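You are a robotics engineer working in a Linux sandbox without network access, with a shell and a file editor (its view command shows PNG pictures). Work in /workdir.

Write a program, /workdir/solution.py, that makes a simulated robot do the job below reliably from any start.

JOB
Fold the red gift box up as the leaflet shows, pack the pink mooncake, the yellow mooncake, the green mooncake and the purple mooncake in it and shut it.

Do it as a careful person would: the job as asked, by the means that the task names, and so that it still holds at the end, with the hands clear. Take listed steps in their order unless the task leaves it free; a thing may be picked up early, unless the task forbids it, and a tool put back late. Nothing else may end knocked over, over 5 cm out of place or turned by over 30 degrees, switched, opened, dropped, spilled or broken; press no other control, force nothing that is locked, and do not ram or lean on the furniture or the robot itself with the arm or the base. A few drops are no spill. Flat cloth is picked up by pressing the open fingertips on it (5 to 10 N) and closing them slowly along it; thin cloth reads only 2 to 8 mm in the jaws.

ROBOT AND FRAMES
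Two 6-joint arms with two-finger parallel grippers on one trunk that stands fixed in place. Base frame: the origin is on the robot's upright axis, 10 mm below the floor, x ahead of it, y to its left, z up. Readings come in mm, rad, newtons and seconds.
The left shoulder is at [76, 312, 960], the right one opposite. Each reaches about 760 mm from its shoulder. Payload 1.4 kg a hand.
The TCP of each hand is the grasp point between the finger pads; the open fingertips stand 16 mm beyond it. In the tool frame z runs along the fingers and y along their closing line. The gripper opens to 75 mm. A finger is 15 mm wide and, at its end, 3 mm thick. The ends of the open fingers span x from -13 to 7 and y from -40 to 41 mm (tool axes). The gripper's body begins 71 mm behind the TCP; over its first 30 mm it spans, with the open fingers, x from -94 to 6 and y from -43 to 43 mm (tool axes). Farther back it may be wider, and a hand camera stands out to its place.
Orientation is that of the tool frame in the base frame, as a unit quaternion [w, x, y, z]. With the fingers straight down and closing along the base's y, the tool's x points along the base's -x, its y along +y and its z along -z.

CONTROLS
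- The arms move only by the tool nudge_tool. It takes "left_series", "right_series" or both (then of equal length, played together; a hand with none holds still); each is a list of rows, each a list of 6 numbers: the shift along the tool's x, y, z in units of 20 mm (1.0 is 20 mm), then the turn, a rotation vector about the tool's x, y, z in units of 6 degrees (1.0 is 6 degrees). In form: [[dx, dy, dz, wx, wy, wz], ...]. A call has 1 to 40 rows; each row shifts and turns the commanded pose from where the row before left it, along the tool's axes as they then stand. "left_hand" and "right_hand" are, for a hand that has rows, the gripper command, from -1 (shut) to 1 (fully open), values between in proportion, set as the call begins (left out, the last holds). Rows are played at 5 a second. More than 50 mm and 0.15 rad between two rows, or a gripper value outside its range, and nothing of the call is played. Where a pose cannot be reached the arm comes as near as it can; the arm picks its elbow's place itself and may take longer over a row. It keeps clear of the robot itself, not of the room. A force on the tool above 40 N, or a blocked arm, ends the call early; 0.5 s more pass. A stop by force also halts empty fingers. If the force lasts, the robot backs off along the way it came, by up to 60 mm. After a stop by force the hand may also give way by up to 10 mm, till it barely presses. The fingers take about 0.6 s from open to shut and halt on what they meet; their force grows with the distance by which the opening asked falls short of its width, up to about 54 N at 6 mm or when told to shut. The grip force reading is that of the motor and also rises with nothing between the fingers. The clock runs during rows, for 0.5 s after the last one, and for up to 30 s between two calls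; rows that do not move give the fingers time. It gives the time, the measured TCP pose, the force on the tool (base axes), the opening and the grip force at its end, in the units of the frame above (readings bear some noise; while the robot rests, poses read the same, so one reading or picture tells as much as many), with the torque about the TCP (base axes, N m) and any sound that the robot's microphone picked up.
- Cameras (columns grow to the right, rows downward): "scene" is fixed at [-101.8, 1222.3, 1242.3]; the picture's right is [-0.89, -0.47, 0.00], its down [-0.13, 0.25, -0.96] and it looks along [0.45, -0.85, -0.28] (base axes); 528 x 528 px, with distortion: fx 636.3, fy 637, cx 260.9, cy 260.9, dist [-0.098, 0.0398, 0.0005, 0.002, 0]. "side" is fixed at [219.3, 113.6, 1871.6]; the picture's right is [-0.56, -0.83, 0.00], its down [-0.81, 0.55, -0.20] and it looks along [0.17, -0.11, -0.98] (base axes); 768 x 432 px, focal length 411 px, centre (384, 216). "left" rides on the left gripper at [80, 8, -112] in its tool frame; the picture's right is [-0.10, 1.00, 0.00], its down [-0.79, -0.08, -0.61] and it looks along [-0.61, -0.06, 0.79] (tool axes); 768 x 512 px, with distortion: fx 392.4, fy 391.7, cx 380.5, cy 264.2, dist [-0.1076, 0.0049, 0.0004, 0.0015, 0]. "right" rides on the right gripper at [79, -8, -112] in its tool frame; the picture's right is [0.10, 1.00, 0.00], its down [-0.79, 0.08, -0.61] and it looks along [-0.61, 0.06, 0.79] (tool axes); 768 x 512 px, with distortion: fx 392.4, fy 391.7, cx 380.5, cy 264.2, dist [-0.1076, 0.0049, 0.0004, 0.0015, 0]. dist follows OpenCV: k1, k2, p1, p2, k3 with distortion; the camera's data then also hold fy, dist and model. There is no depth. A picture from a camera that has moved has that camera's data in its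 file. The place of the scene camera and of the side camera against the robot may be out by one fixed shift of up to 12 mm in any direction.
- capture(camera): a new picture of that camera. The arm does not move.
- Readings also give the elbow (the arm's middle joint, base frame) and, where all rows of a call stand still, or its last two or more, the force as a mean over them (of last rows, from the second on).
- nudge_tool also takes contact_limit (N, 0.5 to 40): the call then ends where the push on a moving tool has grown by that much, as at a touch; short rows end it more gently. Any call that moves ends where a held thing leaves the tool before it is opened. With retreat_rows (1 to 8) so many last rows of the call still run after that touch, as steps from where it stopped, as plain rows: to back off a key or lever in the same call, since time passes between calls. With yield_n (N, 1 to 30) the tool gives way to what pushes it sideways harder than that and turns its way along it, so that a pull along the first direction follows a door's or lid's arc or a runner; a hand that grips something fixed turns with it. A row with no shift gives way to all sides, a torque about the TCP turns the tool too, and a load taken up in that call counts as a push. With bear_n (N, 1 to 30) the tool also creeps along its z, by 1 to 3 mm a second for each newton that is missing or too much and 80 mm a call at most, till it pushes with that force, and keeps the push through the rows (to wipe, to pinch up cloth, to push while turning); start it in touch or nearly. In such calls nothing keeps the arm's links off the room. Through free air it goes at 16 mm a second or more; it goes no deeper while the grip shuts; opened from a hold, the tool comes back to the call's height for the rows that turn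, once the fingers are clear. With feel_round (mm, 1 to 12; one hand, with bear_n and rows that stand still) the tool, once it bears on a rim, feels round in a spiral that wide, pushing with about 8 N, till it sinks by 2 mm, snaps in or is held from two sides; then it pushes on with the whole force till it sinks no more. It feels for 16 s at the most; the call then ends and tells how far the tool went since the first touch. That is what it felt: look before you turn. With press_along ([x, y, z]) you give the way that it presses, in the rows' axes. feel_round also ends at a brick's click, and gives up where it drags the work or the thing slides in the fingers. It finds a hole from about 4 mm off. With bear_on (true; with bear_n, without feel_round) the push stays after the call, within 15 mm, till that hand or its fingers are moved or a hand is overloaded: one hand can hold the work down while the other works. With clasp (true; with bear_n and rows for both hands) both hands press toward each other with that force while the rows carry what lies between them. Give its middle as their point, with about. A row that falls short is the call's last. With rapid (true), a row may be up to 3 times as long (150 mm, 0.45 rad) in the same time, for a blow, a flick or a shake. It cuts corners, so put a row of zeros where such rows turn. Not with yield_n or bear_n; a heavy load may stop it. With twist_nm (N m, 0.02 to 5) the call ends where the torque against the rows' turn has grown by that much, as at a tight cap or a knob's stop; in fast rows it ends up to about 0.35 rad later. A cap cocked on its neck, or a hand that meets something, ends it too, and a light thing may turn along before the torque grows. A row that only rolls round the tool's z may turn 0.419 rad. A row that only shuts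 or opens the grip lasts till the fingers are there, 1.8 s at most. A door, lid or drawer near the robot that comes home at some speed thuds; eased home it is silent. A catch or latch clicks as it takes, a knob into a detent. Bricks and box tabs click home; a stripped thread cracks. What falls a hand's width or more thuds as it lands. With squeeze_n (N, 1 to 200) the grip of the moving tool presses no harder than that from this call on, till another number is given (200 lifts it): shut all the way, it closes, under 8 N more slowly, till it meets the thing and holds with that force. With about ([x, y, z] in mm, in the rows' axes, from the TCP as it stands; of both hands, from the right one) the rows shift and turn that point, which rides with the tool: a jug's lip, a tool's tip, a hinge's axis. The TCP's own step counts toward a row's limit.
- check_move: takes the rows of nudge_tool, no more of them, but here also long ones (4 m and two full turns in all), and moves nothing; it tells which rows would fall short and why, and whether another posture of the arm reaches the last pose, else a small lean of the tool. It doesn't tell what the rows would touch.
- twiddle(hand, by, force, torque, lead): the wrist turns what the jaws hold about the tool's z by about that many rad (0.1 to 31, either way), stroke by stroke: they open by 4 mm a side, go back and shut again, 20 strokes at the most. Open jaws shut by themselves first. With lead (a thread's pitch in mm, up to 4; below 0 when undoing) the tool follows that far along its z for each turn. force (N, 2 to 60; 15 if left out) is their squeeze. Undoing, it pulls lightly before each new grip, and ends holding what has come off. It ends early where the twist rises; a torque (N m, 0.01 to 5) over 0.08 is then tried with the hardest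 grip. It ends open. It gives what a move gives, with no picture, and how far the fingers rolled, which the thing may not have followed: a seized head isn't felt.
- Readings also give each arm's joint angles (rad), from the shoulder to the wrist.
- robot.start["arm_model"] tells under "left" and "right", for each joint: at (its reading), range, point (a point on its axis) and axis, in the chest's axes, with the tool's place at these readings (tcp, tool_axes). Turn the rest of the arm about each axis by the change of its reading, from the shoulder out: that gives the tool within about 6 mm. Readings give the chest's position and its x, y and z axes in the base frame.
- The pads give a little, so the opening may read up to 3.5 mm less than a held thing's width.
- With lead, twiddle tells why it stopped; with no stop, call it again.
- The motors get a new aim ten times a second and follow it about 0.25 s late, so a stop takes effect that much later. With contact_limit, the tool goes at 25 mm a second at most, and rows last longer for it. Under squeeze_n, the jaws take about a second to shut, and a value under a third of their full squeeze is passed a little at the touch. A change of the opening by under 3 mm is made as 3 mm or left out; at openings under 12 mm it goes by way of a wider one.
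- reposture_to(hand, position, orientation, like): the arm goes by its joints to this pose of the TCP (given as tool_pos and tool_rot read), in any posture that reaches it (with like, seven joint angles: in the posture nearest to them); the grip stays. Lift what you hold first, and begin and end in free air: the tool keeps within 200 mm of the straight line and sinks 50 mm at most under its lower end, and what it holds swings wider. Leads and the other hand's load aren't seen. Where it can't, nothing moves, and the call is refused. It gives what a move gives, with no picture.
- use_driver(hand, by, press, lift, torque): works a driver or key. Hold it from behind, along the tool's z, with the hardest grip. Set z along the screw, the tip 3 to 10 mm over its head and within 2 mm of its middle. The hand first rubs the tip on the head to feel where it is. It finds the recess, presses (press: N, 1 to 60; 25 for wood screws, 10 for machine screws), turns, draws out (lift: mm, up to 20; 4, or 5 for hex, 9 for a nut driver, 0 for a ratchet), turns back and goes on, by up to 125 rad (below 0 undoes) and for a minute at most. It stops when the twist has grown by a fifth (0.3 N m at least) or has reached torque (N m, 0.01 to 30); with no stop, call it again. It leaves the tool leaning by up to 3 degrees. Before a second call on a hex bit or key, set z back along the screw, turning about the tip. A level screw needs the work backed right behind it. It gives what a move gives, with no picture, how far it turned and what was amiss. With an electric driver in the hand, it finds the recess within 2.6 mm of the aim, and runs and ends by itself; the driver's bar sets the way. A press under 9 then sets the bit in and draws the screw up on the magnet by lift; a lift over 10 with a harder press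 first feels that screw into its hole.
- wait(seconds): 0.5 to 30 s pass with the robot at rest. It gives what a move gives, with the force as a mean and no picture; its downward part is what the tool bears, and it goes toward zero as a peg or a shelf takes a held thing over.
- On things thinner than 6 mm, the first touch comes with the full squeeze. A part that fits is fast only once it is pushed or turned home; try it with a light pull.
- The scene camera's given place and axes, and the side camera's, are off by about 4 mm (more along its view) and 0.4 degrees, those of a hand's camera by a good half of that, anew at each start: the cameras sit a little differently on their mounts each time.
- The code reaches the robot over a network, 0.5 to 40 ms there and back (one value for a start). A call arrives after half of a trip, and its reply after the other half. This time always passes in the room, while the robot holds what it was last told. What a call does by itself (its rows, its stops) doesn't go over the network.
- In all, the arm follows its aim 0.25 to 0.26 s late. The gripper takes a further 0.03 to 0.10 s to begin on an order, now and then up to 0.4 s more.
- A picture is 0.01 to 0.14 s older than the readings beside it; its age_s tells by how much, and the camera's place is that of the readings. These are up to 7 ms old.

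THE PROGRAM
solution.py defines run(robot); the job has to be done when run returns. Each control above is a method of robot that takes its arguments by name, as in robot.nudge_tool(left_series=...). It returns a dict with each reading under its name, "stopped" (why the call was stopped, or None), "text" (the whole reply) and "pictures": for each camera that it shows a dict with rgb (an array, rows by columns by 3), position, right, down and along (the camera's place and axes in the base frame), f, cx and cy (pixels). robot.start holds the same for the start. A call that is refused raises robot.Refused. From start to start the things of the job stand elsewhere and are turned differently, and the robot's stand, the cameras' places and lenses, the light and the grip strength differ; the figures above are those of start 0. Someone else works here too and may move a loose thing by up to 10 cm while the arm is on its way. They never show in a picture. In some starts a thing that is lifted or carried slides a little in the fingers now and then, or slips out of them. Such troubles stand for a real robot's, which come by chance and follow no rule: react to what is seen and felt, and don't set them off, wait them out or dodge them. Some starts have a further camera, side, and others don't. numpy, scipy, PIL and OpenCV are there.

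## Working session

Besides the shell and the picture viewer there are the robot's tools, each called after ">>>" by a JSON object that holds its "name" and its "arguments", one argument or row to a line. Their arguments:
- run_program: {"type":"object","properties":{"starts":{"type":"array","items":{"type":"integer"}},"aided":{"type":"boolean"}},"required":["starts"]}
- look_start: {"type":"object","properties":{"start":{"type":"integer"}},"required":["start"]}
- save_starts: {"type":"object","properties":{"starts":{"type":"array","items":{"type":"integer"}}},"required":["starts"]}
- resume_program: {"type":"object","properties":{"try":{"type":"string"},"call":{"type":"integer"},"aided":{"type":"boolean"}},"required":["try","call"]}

Start 0 reads:
t: 0.0
left_tool_pos: [248.9, 478.8, 1003.8]
left_tool_rot: [-0.004, -0.003, 1.0, 0.004]
left_contact_force: [-0.5, 0.0, 1.5]
left_wrist_torque: [0.0, -0.03, 0.0]
left_finger_gap: 75.0
left_gripper_force: 0.1
left_joint angles: [-0.651, 0.087, 0.0, 1.639, 1.417, 1.581, -0.644]
left_elbow: [93.8, 326.1, 1223.0]
right_tool_pos: [273.2, -442.8, 995.9]
right_tool_rot: [-0.007, 0.003, 1.0, -0.002]
right_contact_force: [-0.7, -0.3, -0.4]
right_wrist_torque: [-0.03, 0.0, 0.01]
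right_finger_gap: 75.0
right_gripper_force: 0.0
right_joint angles: [-0.501, 0.094, 0.0, 1.667, 1.391, 1.581, -0.496]
right_elbow: [99.2, -322.1, 1223.0]
chest position: [0.0, -0.2, 960.0]
chest axes: [[1.0, 0.0, 0.0], [0.0, 1.0, 0.0], [0.0, 0.0, 1.0]]
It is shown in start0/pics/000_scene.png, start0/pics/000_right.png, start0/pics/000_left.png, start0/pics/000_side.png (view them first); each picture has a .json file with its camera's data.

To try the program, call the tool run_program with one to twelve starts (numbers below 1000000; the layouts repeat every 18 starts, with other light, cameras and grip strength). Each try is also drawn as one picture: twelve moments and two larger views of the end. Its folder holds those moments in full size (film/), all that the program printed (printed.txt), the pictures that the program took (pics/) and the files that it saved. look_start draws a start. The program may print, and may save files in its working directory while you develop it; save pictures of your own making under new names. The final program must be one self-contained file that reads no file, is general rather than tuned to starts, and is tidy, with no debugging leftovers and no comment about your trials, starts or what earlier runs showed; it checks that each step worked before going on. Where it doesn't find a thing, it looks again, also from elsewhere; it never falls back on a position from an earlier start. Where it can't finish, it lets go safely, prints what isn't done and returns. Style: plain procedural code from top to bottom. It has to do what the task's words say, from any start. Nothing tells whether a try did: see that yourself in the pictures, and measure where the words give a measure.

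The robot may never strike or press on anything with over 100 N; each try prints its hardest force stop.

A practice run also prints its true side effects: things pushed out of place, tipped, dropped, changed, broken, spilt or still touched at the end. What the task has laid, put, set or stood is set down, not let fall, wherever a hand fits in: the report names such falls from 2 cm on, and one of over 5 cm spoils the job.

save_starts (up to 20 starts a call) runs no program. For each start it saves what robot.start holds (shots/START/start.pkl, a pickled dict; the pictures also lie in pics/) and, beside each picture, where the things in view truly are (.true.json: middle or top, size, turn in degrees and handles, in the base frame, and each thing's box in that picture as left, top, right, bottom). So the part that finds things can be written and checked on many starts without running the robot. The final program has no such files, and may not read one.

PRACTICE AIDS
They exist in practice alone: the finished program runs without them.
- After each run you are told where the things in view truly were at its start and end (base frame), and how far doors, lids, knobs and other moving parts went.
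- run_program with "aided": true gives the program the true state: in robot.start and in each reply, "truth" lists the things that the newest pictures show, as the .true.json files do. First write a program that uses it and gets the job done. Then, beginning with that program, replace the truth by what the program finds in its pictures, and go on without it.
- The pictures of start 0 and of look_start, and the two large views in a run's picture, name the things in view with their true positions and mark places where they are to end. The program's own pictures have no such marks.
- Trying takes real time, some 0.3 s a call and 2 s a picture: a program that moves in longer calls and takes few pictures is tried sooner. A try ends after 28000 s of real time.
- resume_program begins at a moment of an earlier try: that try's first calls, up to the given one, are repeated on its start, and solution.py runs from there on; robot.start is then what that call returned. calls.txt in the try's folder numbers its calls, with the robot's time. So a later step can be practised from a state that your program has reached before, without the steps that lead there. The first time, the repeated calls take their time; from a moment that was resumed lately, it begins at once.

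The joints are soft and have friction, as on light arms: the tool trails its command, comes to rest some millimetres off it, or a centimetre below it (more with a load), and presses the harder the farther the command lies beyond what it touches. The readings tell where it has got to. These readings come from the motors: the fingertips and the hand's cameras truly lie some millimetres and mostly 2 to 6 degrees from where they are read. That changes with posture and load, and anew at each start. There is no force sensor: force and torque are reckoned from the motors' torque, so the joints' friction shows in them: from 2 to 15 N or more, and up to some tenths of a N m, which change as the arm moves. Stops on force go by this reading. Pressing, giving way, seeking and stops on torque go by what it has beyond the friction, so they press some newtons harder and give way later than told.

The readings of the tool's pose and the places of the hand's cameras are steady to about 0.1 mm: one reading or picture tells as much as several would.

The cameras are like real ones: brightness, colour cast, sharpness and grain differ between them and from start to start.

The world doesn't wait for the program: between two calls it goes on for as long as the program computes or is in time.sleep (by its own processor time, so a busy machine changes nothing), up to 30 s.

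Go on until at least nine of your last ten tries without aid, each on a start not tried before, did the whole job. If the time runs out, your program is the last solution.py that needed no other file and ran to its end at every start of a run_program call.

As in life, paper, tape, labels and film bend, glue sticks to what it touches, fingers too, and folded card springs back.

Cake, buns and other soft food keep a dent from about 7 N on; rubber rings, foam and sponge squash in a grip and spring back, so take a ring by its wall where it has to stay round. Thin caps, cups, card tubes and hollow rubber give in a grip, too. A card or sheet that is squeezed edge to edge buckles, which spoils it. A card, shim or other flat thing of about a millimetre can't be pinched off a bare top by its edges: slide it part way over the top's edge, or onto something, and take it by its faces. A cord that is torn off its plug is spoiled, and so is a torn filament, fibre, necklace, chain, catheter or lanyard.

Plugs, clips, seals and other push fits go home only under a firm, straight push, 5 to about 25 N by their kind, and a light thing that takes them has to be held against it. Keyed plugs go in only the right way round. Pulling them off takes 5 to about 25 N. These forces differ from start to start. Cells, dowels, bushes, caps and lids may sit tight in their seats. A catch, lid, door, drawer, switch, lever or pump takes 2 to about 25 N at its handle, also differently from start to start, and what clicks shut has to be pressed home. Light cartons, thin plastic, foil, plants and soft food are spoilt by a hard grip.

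```bash
cd /workdir; ls -laR . | head -50; for f in start0/pics/*.json; do echo $f; cat $f; echo; done; nproc; free -g; python3 -V
```

```text
.:
total 16
drwxr-xr-x  4 agent agent 4096 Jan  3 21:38 .
drwxr-xr-x 22 root  root  4096 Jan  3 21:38 ..
drwxr-xr-x  2 agent agent 4096 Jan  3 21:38 pics
drwxr-xr-x  3 agent agent 4096 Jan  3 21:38 start0

./pics:
total 8
drwxr-xr-x 2 agent agent 4096 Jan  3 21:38 .
drwxr-xr-x 4 agent agent 4096 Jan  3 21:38 ..

./start0:
total 12
drwxr-xr-x 3 agent agent 4096 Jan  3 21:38 .
drwxr-xr-x 4 agent agent 4096 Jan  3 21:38 ..
drwxr-xr-x 2 agent agent 4096 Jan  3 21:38 pics

./start0/pics:
total 1756
drwxr-xr-x 2 agent agent   4096 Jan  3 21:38 .
drwxr-xr-x 3 agent agent   4096 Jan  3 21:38 ..
-rw-r--r-- 1 agent agent    275 Jan  1  1970 000_left.json
-rw-r--r-- 1 agent agent 459875 Jan  1  1970 000_left.png
-rw-r--r-- 1 agent agent    275 Jan  1  1970 000_right.json
-rw-r--r-- 1 agent agent 463180 Jan  1  1970 000_right.png
-rw-r--r-- 1 agent agent    274 Jan  1  1970 000_scene.json
-rw-r--r-- 1 agent agent 367095 Jan  1  1970 000_scene.png
-rw-r--r-- 1 agent agent    196 Jan  1  1970 000_side.json
-rw-r--r-- 1 agent agent 473271 Jan  1  1970 000_side.png
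start0/pics/000_left.json
{"position": [169.3, 486.4, 1116.2], "right": [0.0913, 0.9958, 0.0068], "down": [0.7926, -0.0768, 0.6048], "along": [0.6029, -0.0498, -0.7963], "f": 392.4, "cx": 380.5, "cy": 264.2, "fy": 391.7, "dist": [-0.1076, 0.0049, 0.0004, 0.0015, 0], "model": "radial", "age_s": 0.043}
start0/pics/000_right.json
{"position": [195.4, -449.3, 1108.8], "right": [-0.0921, 0.9957, -0.0011], "down": [0.7961, 0.0744, 0.6006], "along": [0.5982, 0.0544, -0.7995], "f": 392.4, "cx": 380.5, "cy": 264.2, "fy": 391.7, "dist": [-0.1076, 0.0049, 0.0004, 0.0015, 0], "model": "radial", "age_s": 0.04}
start0/pics/000_scene.json
{"position": [-101.8, 1222.3, 1242.3], "right": [-0.8851, -0.4654, 0.0], "down": [-0.1289, 0.2451, -0.9609], "along": [0.4472, -0.8504, -0.277], "f": 636.3, "cx": 260.9, "cy": 260.9, "fy": 637.0, "dist": [-0.098, 0.0398, 0.0005, 0.002, 0], "model": "radial", "age_s": 0.098}
start0/pics/000_side.json
{"position": [219.3, 113.6, 1871.6], "right": [-0.5591, -0.8291, 0.0], "down": [-0.8121, 0.5476, -0.2014], "along": [0.167, -0.1126, -0.9795], "f": 410.6, "cx": 384.0, "cy": 216.0, "age_s": 0.064}
2
               total        used        free      shared  buff/cache   available
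Mem:               3           0           3           0           0           3
Swap:              0           0           0
Python 3.13.15
```

View /workdir/start0/pics/000_scene.png

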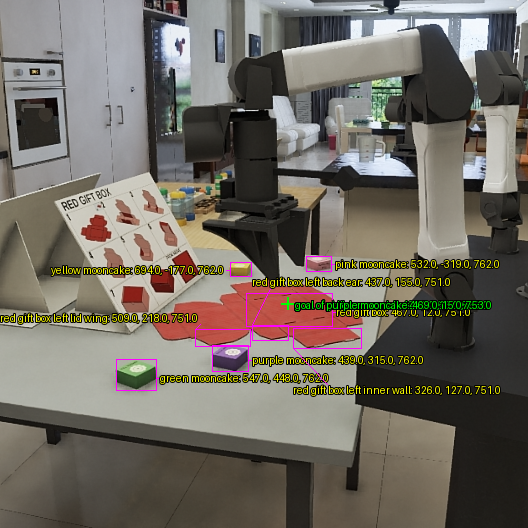

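View /workdir/start0/pics/000_right.png

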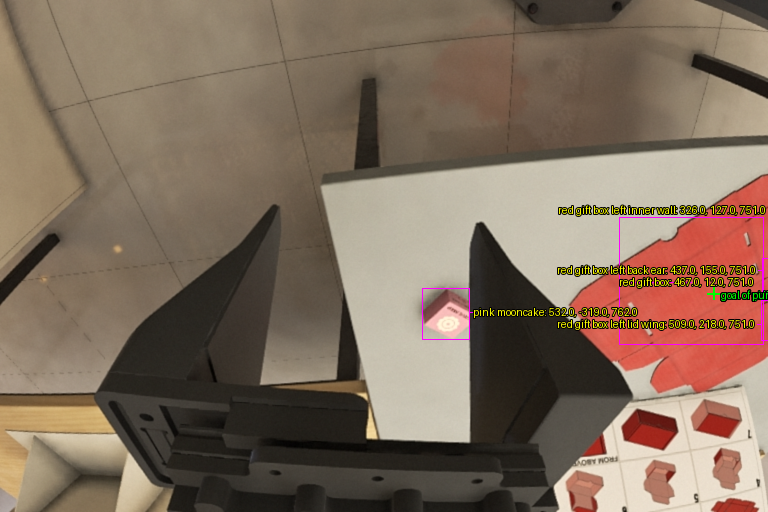

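View /workdir/start0/pics/000_left.png

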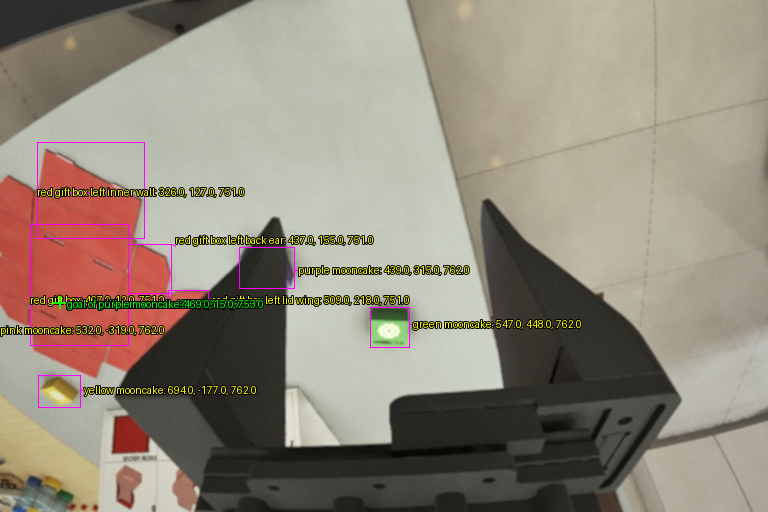

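View /workdir/start0/pics/000_side.png

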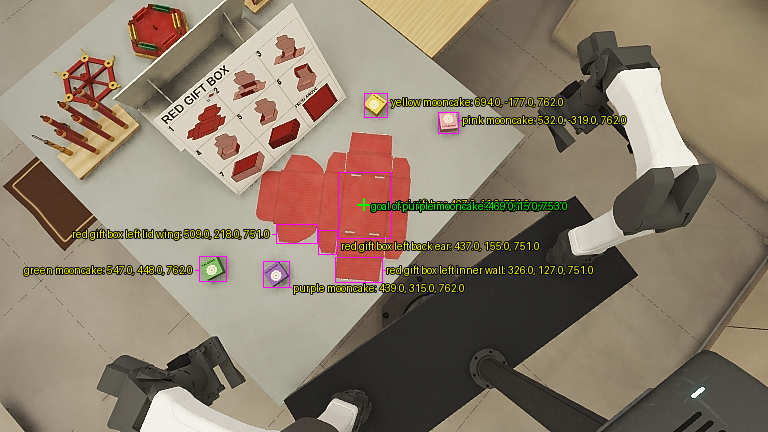

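>>> {"name": "save_starts", "arguments": {
  "starts": [0,1,2,3,4,5,6,7,8,9,10,11,12,13,14,15,16,17]
}}

```text
shots/0: start.pkl, pics/000_scene.true.json, pics/000_right.true.json, pics/000_left.true.json, pics/000_side.true.json
shots/1: start.pkl, pics/000_scene.true.json, pics/000_right.true.json, pics/000_left.true.json, pics/000_side.true.json
shots/2: start.pkl, pics/000_scene.true.json, pics/000_right.true.json, pics/000_left.true.json, pics/000_side.true.json
shots/3: start.pkl, pics/000_scene.true.json, pics/000_right.true.json, pics/000_left.true.json, pics/000_side.true.json
shots/4: start.pkl, pics/000_scene.true.json, pics/000_right.true.json, pics/000_left.true.json, pics/000_side.true.json
shots/5: start.pkl, pics/000_scene.true.json, pics/000_right.true.json, pics/000_left.true.json, pics/000_side.true.json
shots/6: start.pkl, pics/000_scene.true.json, pics/000_right.true.json, pics/000_left.true.json, pics/000_side.true.json
shots/7: start.pkl, pics/000_scene.true.json, pics/000_right.true.json, pics/000_left.true.json, pics/000_side.true.json
shots/8: start.pkl, pics/000_scene.true.json, pics/000_right.true.json, pics/000_left.true.json, pics/000_side.true.json
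shots/9: start.pkl, pics/000_scene.true.json, pics/000_right.true.json, pics/000_left.true.json, pics/000_side.true.json
shots/10: start.pkl, pics/000_scene.true.json, pics/000_right.true.json, pics/000_left.true.json, pics/000_side.true.json
shots/11: start.pkl, pics/000_scene.true.json, pics/000_right.true.json, pics/000_left.true.json, pics/000_side.true.json
shots/12: start.pkl, pics/000_scene.true.json, pics/000_right.true.json, pics/000_left.true.json, pics/000_side.true.json
shots/13: start.pkl, pics/000_scene.true.json, pics/000_right.true.json, pics/000_left.true.json, pics/000_side.true.json
shots/14: start.pkl, pics/000_scene.true.json, pics/000_right.true.json, pics/000_left.true.json, pics/000_side.true.json
shots/15: start.pkl, pics/000_scene.true.json, pics/000_right.true.json, pics/000_left.true.json, pics/000_side.true.json
shots/16: start.pkl, pics/000_scene.true.json, pics/000_right.true.json, pics/000_left.true.json, pics/000_side.true.json
shots/17: start.pkl, pics/000_scene.true.json, pics/000_right.true.json, pics/000_left.true.json, pics/000_side.true.json
```

```bash
cd /workdir; ls shots/0 shots/0/pics; cat shots/0/pics/000_side.true.json; echo; cat shots/0/pics/000_scene.true.json; python3 -c "
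import pickle
d=pickle.load(open('shots/0/start.pkl','rb'))
for k,v in d.items():
    if k=='pictures':
        for c,p in v.items(): print(c,{a:(b if a!='rgb' else b.shape) for a,b in p.items()})
    else: print(k,v)
"; pip list 2>/dev/null
```

```text
shots/0:
pics
start.pkl

shots/0/pics:
000_left.json
000_left.png
000_left.true.json
000_right.json
000_right.png
000_right.true.json
000_scene.json
000_scene.png
000_scene.true.json
000_side.json
000_side.png
000_side.true.json
{"time_s": 0.0, "things": [{"name": "red gift box", "centre": [467.0, 12.0, 751.0], "size": [176.0, 128.0, 3.0], "yaw": -39.0, "tilt": 0, "foot_top_z": [750.0, 753.0], "box": [338, 172, 391, 238]}, {"name": "pink mooncake", "centre": [532.0, -319.0, 762.0], "size": [48.0, 48.0, 24.0], "yaw": -118.0, "tilt": 0, "foot_top_z": [750.0, 774.0], "box": [438, 112, 458, 133]}, {"name": "red gift box inside", "top": [469.0, 15.0, 753.0], "size": [132.0, 101.0], "yaw": -39.0}, {"name": "yellow mooncake", "centre": [694.0, -177.0, 762.0], "size": [48.0, 48.0, 24.0], "yaw": 18.0, "tilt": 0, "foot_top_z": [750.0, 774.0], "box": [364, 93, 387, 117]}, {"name": "green mooncake", "centre": [547.0, 448.0, 762.0], "size": [48.0, 48.0, 24.0], "yaw": 84.0, "tilt": 0, "foot_top_z": [750.0, 774.0], "box": [199, 256, 226, 281]}, {"name": "purple mooncake", "centre": [439.0, 315.0, 762.0], "size": [48.0, 48.0, 24.0], "yaw": 92.0, "tilt": 0, "foot_top_z": [750.0, 774.0], "box": [263, 261, 289, 287]}, {"name": "red gift box left inner wall", "centre": [326.0, 127.0, 751.0], "handles": [[310.0, 140.0, 751.0]], "moves": "turns", "axis": [0.64, 0.77, 0.0], "pivot": [348.0, 109.0, 751.0], "now": 0.0, "shut_open": [90.0, 0.0], "box": [335, 257, 382, 282]}, {"name": "red gift box left lid wing", "centre": [509.0, 218.0, 751.0],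 "handles": [[503.0, 241.0, 751.0]], "moves": "turns", "axis": [0.64, 0.77, 0.0], "pivot": [523.0, 202.0, 751.0], "now": 0.0, "shut_open": [90.0, 0.0], "box": [276, 224, 317, 243]}, {"name": "red gift box left back ear", "centre": [437.0, 155.0, 751.0], "handles": [[417.0, 166.0, 751.0]], "moves": "turns", "axis": [0.64, 0.77, 0.0], "pivot": [461.0, 138.0, 751.0], "now": 0.0, "shut_open": [90.0, 0.0], "box": [318, 230, 337, 254]}]}
{"time_s": 0.0, "things": [{"name": "red gift box", "centre": [467.0, 12.0, 751.0], "size": [176.0, 128.0, 3.0], "yaw": -39.0, "tilt": 0, "foot_top_z": [750.0, 753.0], "box": [246, 293, 332, 326]}, {"name": "pink mooncake", "centre": [532.0, -319.0, 762.0], "size": [48.0, 48.0, 24.0], "yaw": -118.0, "tilt": 0, "foot_top_z": [750.0, 774.0], "box": [306, 256, 331, 271]}, {"name": "red gift box inside", "top": [469.0, 15.0, 753.0], "size": [132.0, 101.0], "yaw": -39.0}, {"name": "yellow mooncake", "centre": [694.0, -177.0, 762.0], "size": [48.0, 48.0, 24.0], "yaw": 18.0, "tilt": 0, "foot_top_z": [750.0, 774.0], "box": [230, 262, 251, 276]}, {"name": "green mooncake", "centre": [547.0, 448.0, 762.0], "size": [48.0, 48.0, 24.0], "yaw": 84.0, "tilt": 0, "foot_top_z": [750.0, 774.0], "box": [116, 359, 156, 390]}, {"name": "purple mooncake", "centre": [439.0, 315.0, 762.0], "size": [48.0, 48.0, 24.0], "yaw": 92.0, "tilt": 0, "foot_top_z": [750.0, 774.0], "box": [212, 345, 248, 371]}, {"name": "red gift box left inner wall", "centre": [326.0, 127.0, 751.0], "handles": [[310.0, 140.0, 751.0]], "moves": "turns", "axis": [0.64, 0.77, 0.0], "pivot": [348.0, 109.0, 751.0], "now": 0.0, "shut_open": [90.0, 0.0], "box": [293, 328, 361, 348]}, {"name": "red gift box left lid wing", "centre": [509.0, 218.0, 751.0], "handles": [[503.0, 241.0, 751.0]], "moves": "turns",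 "axis": [0.64, 0.77, 0.0], "pivot": [523.0, 202.0, 751.0], "now": 0.0, "shut_open": [90.0, 0.0], "box": [195, 329, 250, 346]}, {"name": "red gift box left back ear", "centre": [437.0, 155.0, 751.0], "handles": [[417.0, 166.0, 751.0]], "moves": "turns", "axis": [0.64, 0.77, 0.0], "pivot": [461.0, 138.0, 751.0], "now": 0.0, "shut_open": [90.0, 0.0], "box": [252, 325, 288, 340]}]}stopped None
text t: 0.0
left_tool_pos: [248.9, 478.8, 1003.8]
left_tool_rot: [-0.004, -0.003, 1.0, 0.004]
left_contact_force: [-0.5, 0.0, 1.5]
left_wrist_torque: [0.0, -0.03, 0.0]
left_finger_gap: 75.0
left_gripper_force: 0.1
left_joint angles: [-0.651, 0.087, 0.0, 1.639, 1.417, 1.581, -0.644]
left_elbow: [93.8, 326.1, 1223.0]
right_tool_pos: [273.2, -442.8, 995.9]
right_tool_rot: [-0.007, 0.003, 1.0, -0.002]
right_contact_force: [-0.7, -0.3, -0.4]
right_wrist_torque: [-0.03, 0.0, 0.01]
right_finger_gap: 75.0
right_gripper_force: 0.0
right_joint angles: [-0.501, 0.094, 0.0, 1.667, 1.391, 1.581, -0.496]
right_elbow: [99.2, -322.1, 1223.0]
chest position: [0.0, -0.2, 960.0]
chest axes: [[1.0, 0.0, 0.0], [0.0, 1.0, 0.0], [0.0, 0.0, 1.0]]
t 0.0
left_tool_pos [248.9, 478.8, 1003.8]
left_tool_rot [-0.004, -0.003, 1.0, 0.004]
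left_contact_force [-0.5, 0.0, 1.5]
left_wrist_torque [0.0, -0.03, 0.0]
left_finger_gap 75.0
left_gripper_force 0.1
left_joint angles [-0.651, 0.087, 0.0, 1.639, 1.417, 1.581, -0.644]
left_elbow [93.8, 326.1, 1223.0]
right_tool_pos [273.2, -442.8, 995.9]
right_tool_rot [-0.007, 0.003, 1.0, -0.002]
right_contact_force [-0.7, -0.3, -0.4]
right_wrist_torque [-0.03, 0.0, 0.01]
right_finger_gap 75.0
right_gripper_force 0.0
right_joint angles [-0.501, 0.094, 0.0, 1.667, 1.391, 1.581, -0.496]
right_elbow [99.2, -322.1, 1223.0]
chest position [0.0, -0.2, 960.0]
chest axes [[1.0, 0.0, 0.0], [0.0, 1.0, 0.0], [0.0, 0.0, 1.0]]
scene {'position': array([-101.8, 1222.3, 1242.3]), 'right': array([-0.8851, -0.4654,  0.    ]), 'down': array([-0.1289,  0.2451, -0.9609]), 'along': array([ 0.4472, -0.8504, -0.277 ]), 'f': 636.3, 'cx': 260.9, 'cy': 260.9, 'fy': 637.0, 'dist': array([-0.098 ,  0.0398,  0.0005,  0.002 ,  0.    ]), 'model': 'radial', 'age_s': 0.098, 'rgb': (528, 528, 3)}
right {'position': array([ 195.4, -449.3, 1108.8]), 'right': array([-0.0921,  0.9957, -0.0011]), 'down': array([0.7961, 0.0744, 0.6006]), 'along': array([ 0.5982,  0.0544, -0.7995]), 'f': 392.4, 'cx': 380.5, 'cy': 264.2, 'fy': 391.7, 'dist': array([-0.1076,  0.0049,  0.0004,  0.0015,  0.    ]), 'model': 'radial', 'age_s': 0.04, 'rgb': (512, 768, 3)}
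left {'position': array([ 169.3,  486.4, 1116.2]), 'right': array([0.0913, 0.9958, 0.0068]), 'down': array([ 0.7926, -0.0768,  0.6048]), 'along': array([ 0.6029, -0.0498, -0.7963]), 'f': 392.4, 'cx': 380.5, 'cy': 264.2, 'fy': 391.7, 'dist': array([-0.1076,  0.0049,  0.0004,  0.0015,  0.    ]), 'model': 'radial', 'age_s': 0.043, 'rgb': (512, 768, 3)}
side {'position': array([ 219.3,  113.6, 1871.6]), 'right': array([-0.5591, -0.8291,  0.    ]), 'down': array([-0.8121,  0.5476, -0.2014]), 'along': array([ 0.167 , -0.1126, -0.9795]), 'f': 410.6, 'cx': 384.0, 'cy': 216.0, 'age_s': 0.064, 'rgb': (432, 768, 3)}
arm_model {'left': {'at': [-0.65031, 0.08814, 0.0, 1.63956, 1.41668, 1.58109, -0.64455], 'range': [[-2.58309, 3.01942], [-1.53589, 2.05949], [0.0, 0.0], [0.03491, 3.05433], [-1.53589, 1.53589], [0.03491, 3.10669], [-2.05949, 2.05949]], 'point': [[60.0, 300.0, -40.9], [75.9, 312.1, 0.0], [75.9, 312.1, 0.0], [94.4, 326.2, 263.0], [294.5, 478.4, 283.9], [325.7, 502.2, 209.8], [294.0, 478.5, 174.6]], 'axis': [[0.0, 0.0, -1.0], [-0.6055, 0.7958, 0.0], [0.0, 0.0, 0.0], [-0.6055, 0.7958, 0.0], [-0.6055, 0.7958, 0.0], [0.7958, 0.6055, -0.0028], [0.0085, -0.0065, 0.9999]], 'slides': [False, False, False, False, False, False, False], 'tcp': [248.9, 479.1, 44.0], 'tool_axes': [[-0.9999, -0.0058, 0.0084], [-0.0058, 1.0, 0.0066], [-0.0085, 0.0065, -0.9999]]}, 'right': {'at': [-0.50161, 0.09477, 0.0, 1.66609, 1.39155, 1.58092, -0.49532], 'range': [[-2.58309, 3.01942], [-1.53589, 2.05949], [0.0, 0.0], [0.03491, 3.05433], [-1.53589, 1.53589], [0.03491, 3.10669], [-2.05949, 2.05949]], 'point': [[60.0, -300.0, -40.9], [77.5, -309.6, 0.0], [77.5, -309.6, 0.0], [99.4, -321.6, 262.8], [320.3, -442.7, 275.5], [354.2, -461.4, 201.1], [319.1, -442.5, 166.2]], 'axis': [[0.0, 0.0, 1.0], [0.4809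, 0.8768, 0.0], [0.0, 0.0, 0.0], [0.4809, 0.8768, 0.0], [0.4809, 0.8768, 0.0], [-0.8767, 0.4808, 0.0108], [-0.0143, -0.0037, -0.9999]], 'slides': [False, False, False, False, False, False, False], 'tcp': [273.2, -442.7, 35.8], 'tool_axes': [[-0.9999, 0.0063, 0.0143], [0.0062, 1.0, -0.0038], [-0.0143, -0.0037, -0.9999]]}}
```

```bash
cd /workdir; python3 -c "
import pickle,json,os
for s in range(18):
    d=pickle.load(open(f'shots/{s}/start.pkl','rb'))
    print(s,[k for k in ('scene','side','left','right') if k in d], d['chest position'], d['scene']['position'], d['side']['position'] if 'side' in d else None, d['left_tool_pos'], d['right_tool_pos'])
    seen={}
    for c in ('scene','side','left','right'):
        p=f'shots/{s}/pics/000_{c}.true.json'
        if os.path.exists(p):
            for t in json.load(open(p))['things']:
                t.pop('box',None)
                seen[t['name']]=t
    for n,t in seen.items(): print('    ',{k:v for k,v in t.items() if k not in ('tilt','moves','now','foot_top_z')})
"; python3 -c "
import numpy,scipy,cv2,PIL;print(numpy.__version__,scipy.__version__,cv2.__version__)
import importlib
for m in ['mujoco','matplotlib','torch','sklearn','skimage','numba']:
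    print(m, importlib.util.find_spec(m))
"; which gcc g++ cc
```

```text
2.3.5 1.16.1 4.12.0
matplotlib None
torch None
sklearn None
skimage None
numba NoneTraceback (most recent call last):
  File "<string>", line 5, in <module>
    print(s,[k for k in ('scene','side','left','right') if k in d], d['chest position'], d['scene']['position'], d['side']['position'] if 'side' in d else None, d['left_tool_pos'], d['right_tool_pos'])
                                                                                         ~^^^^^^^^^
KeyError: 'scene'
which: no gcc in (/usr/local/sbin:/usr/local/bin:/usr/sbin:/usr/bin:/sbin:/bin)
which: no g++ in (/usr/local/sbin:/usr/local/bin:/usr/sbin:/usr/bin:/sbin:/bin)
which: no cc in (/usr/local/sbin:/usr/local/bin:/usr/sbin:/usr/bin:/sbin:/bin)
```

```bash
cd /workdir; mkdir -p v; python3 -c "
import cv2,numpy as np
ims=[cv2.resize(cv2.imread(f'shots/{s}/pics/000_side.png'),(640,360)) for s in range(18)]
for k in range(2):
    cv2.imwrite(f'v/side{k}.png',np.vstack([np.hstack(ims[9*k+3*r:9*k+3*r+3]) for r in range(3)]))
ims=[cv2.resize(cv2.imread(f'shots/{s}/pics/000_scene.png'),(330,330)) for s in range(18)]
cv2.imwrite(f'v/scene.png',np.vstack([np.hstack(ims[6*r:6*r+6]) for r in range(3)]))
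"
```

```text
(no output)
```

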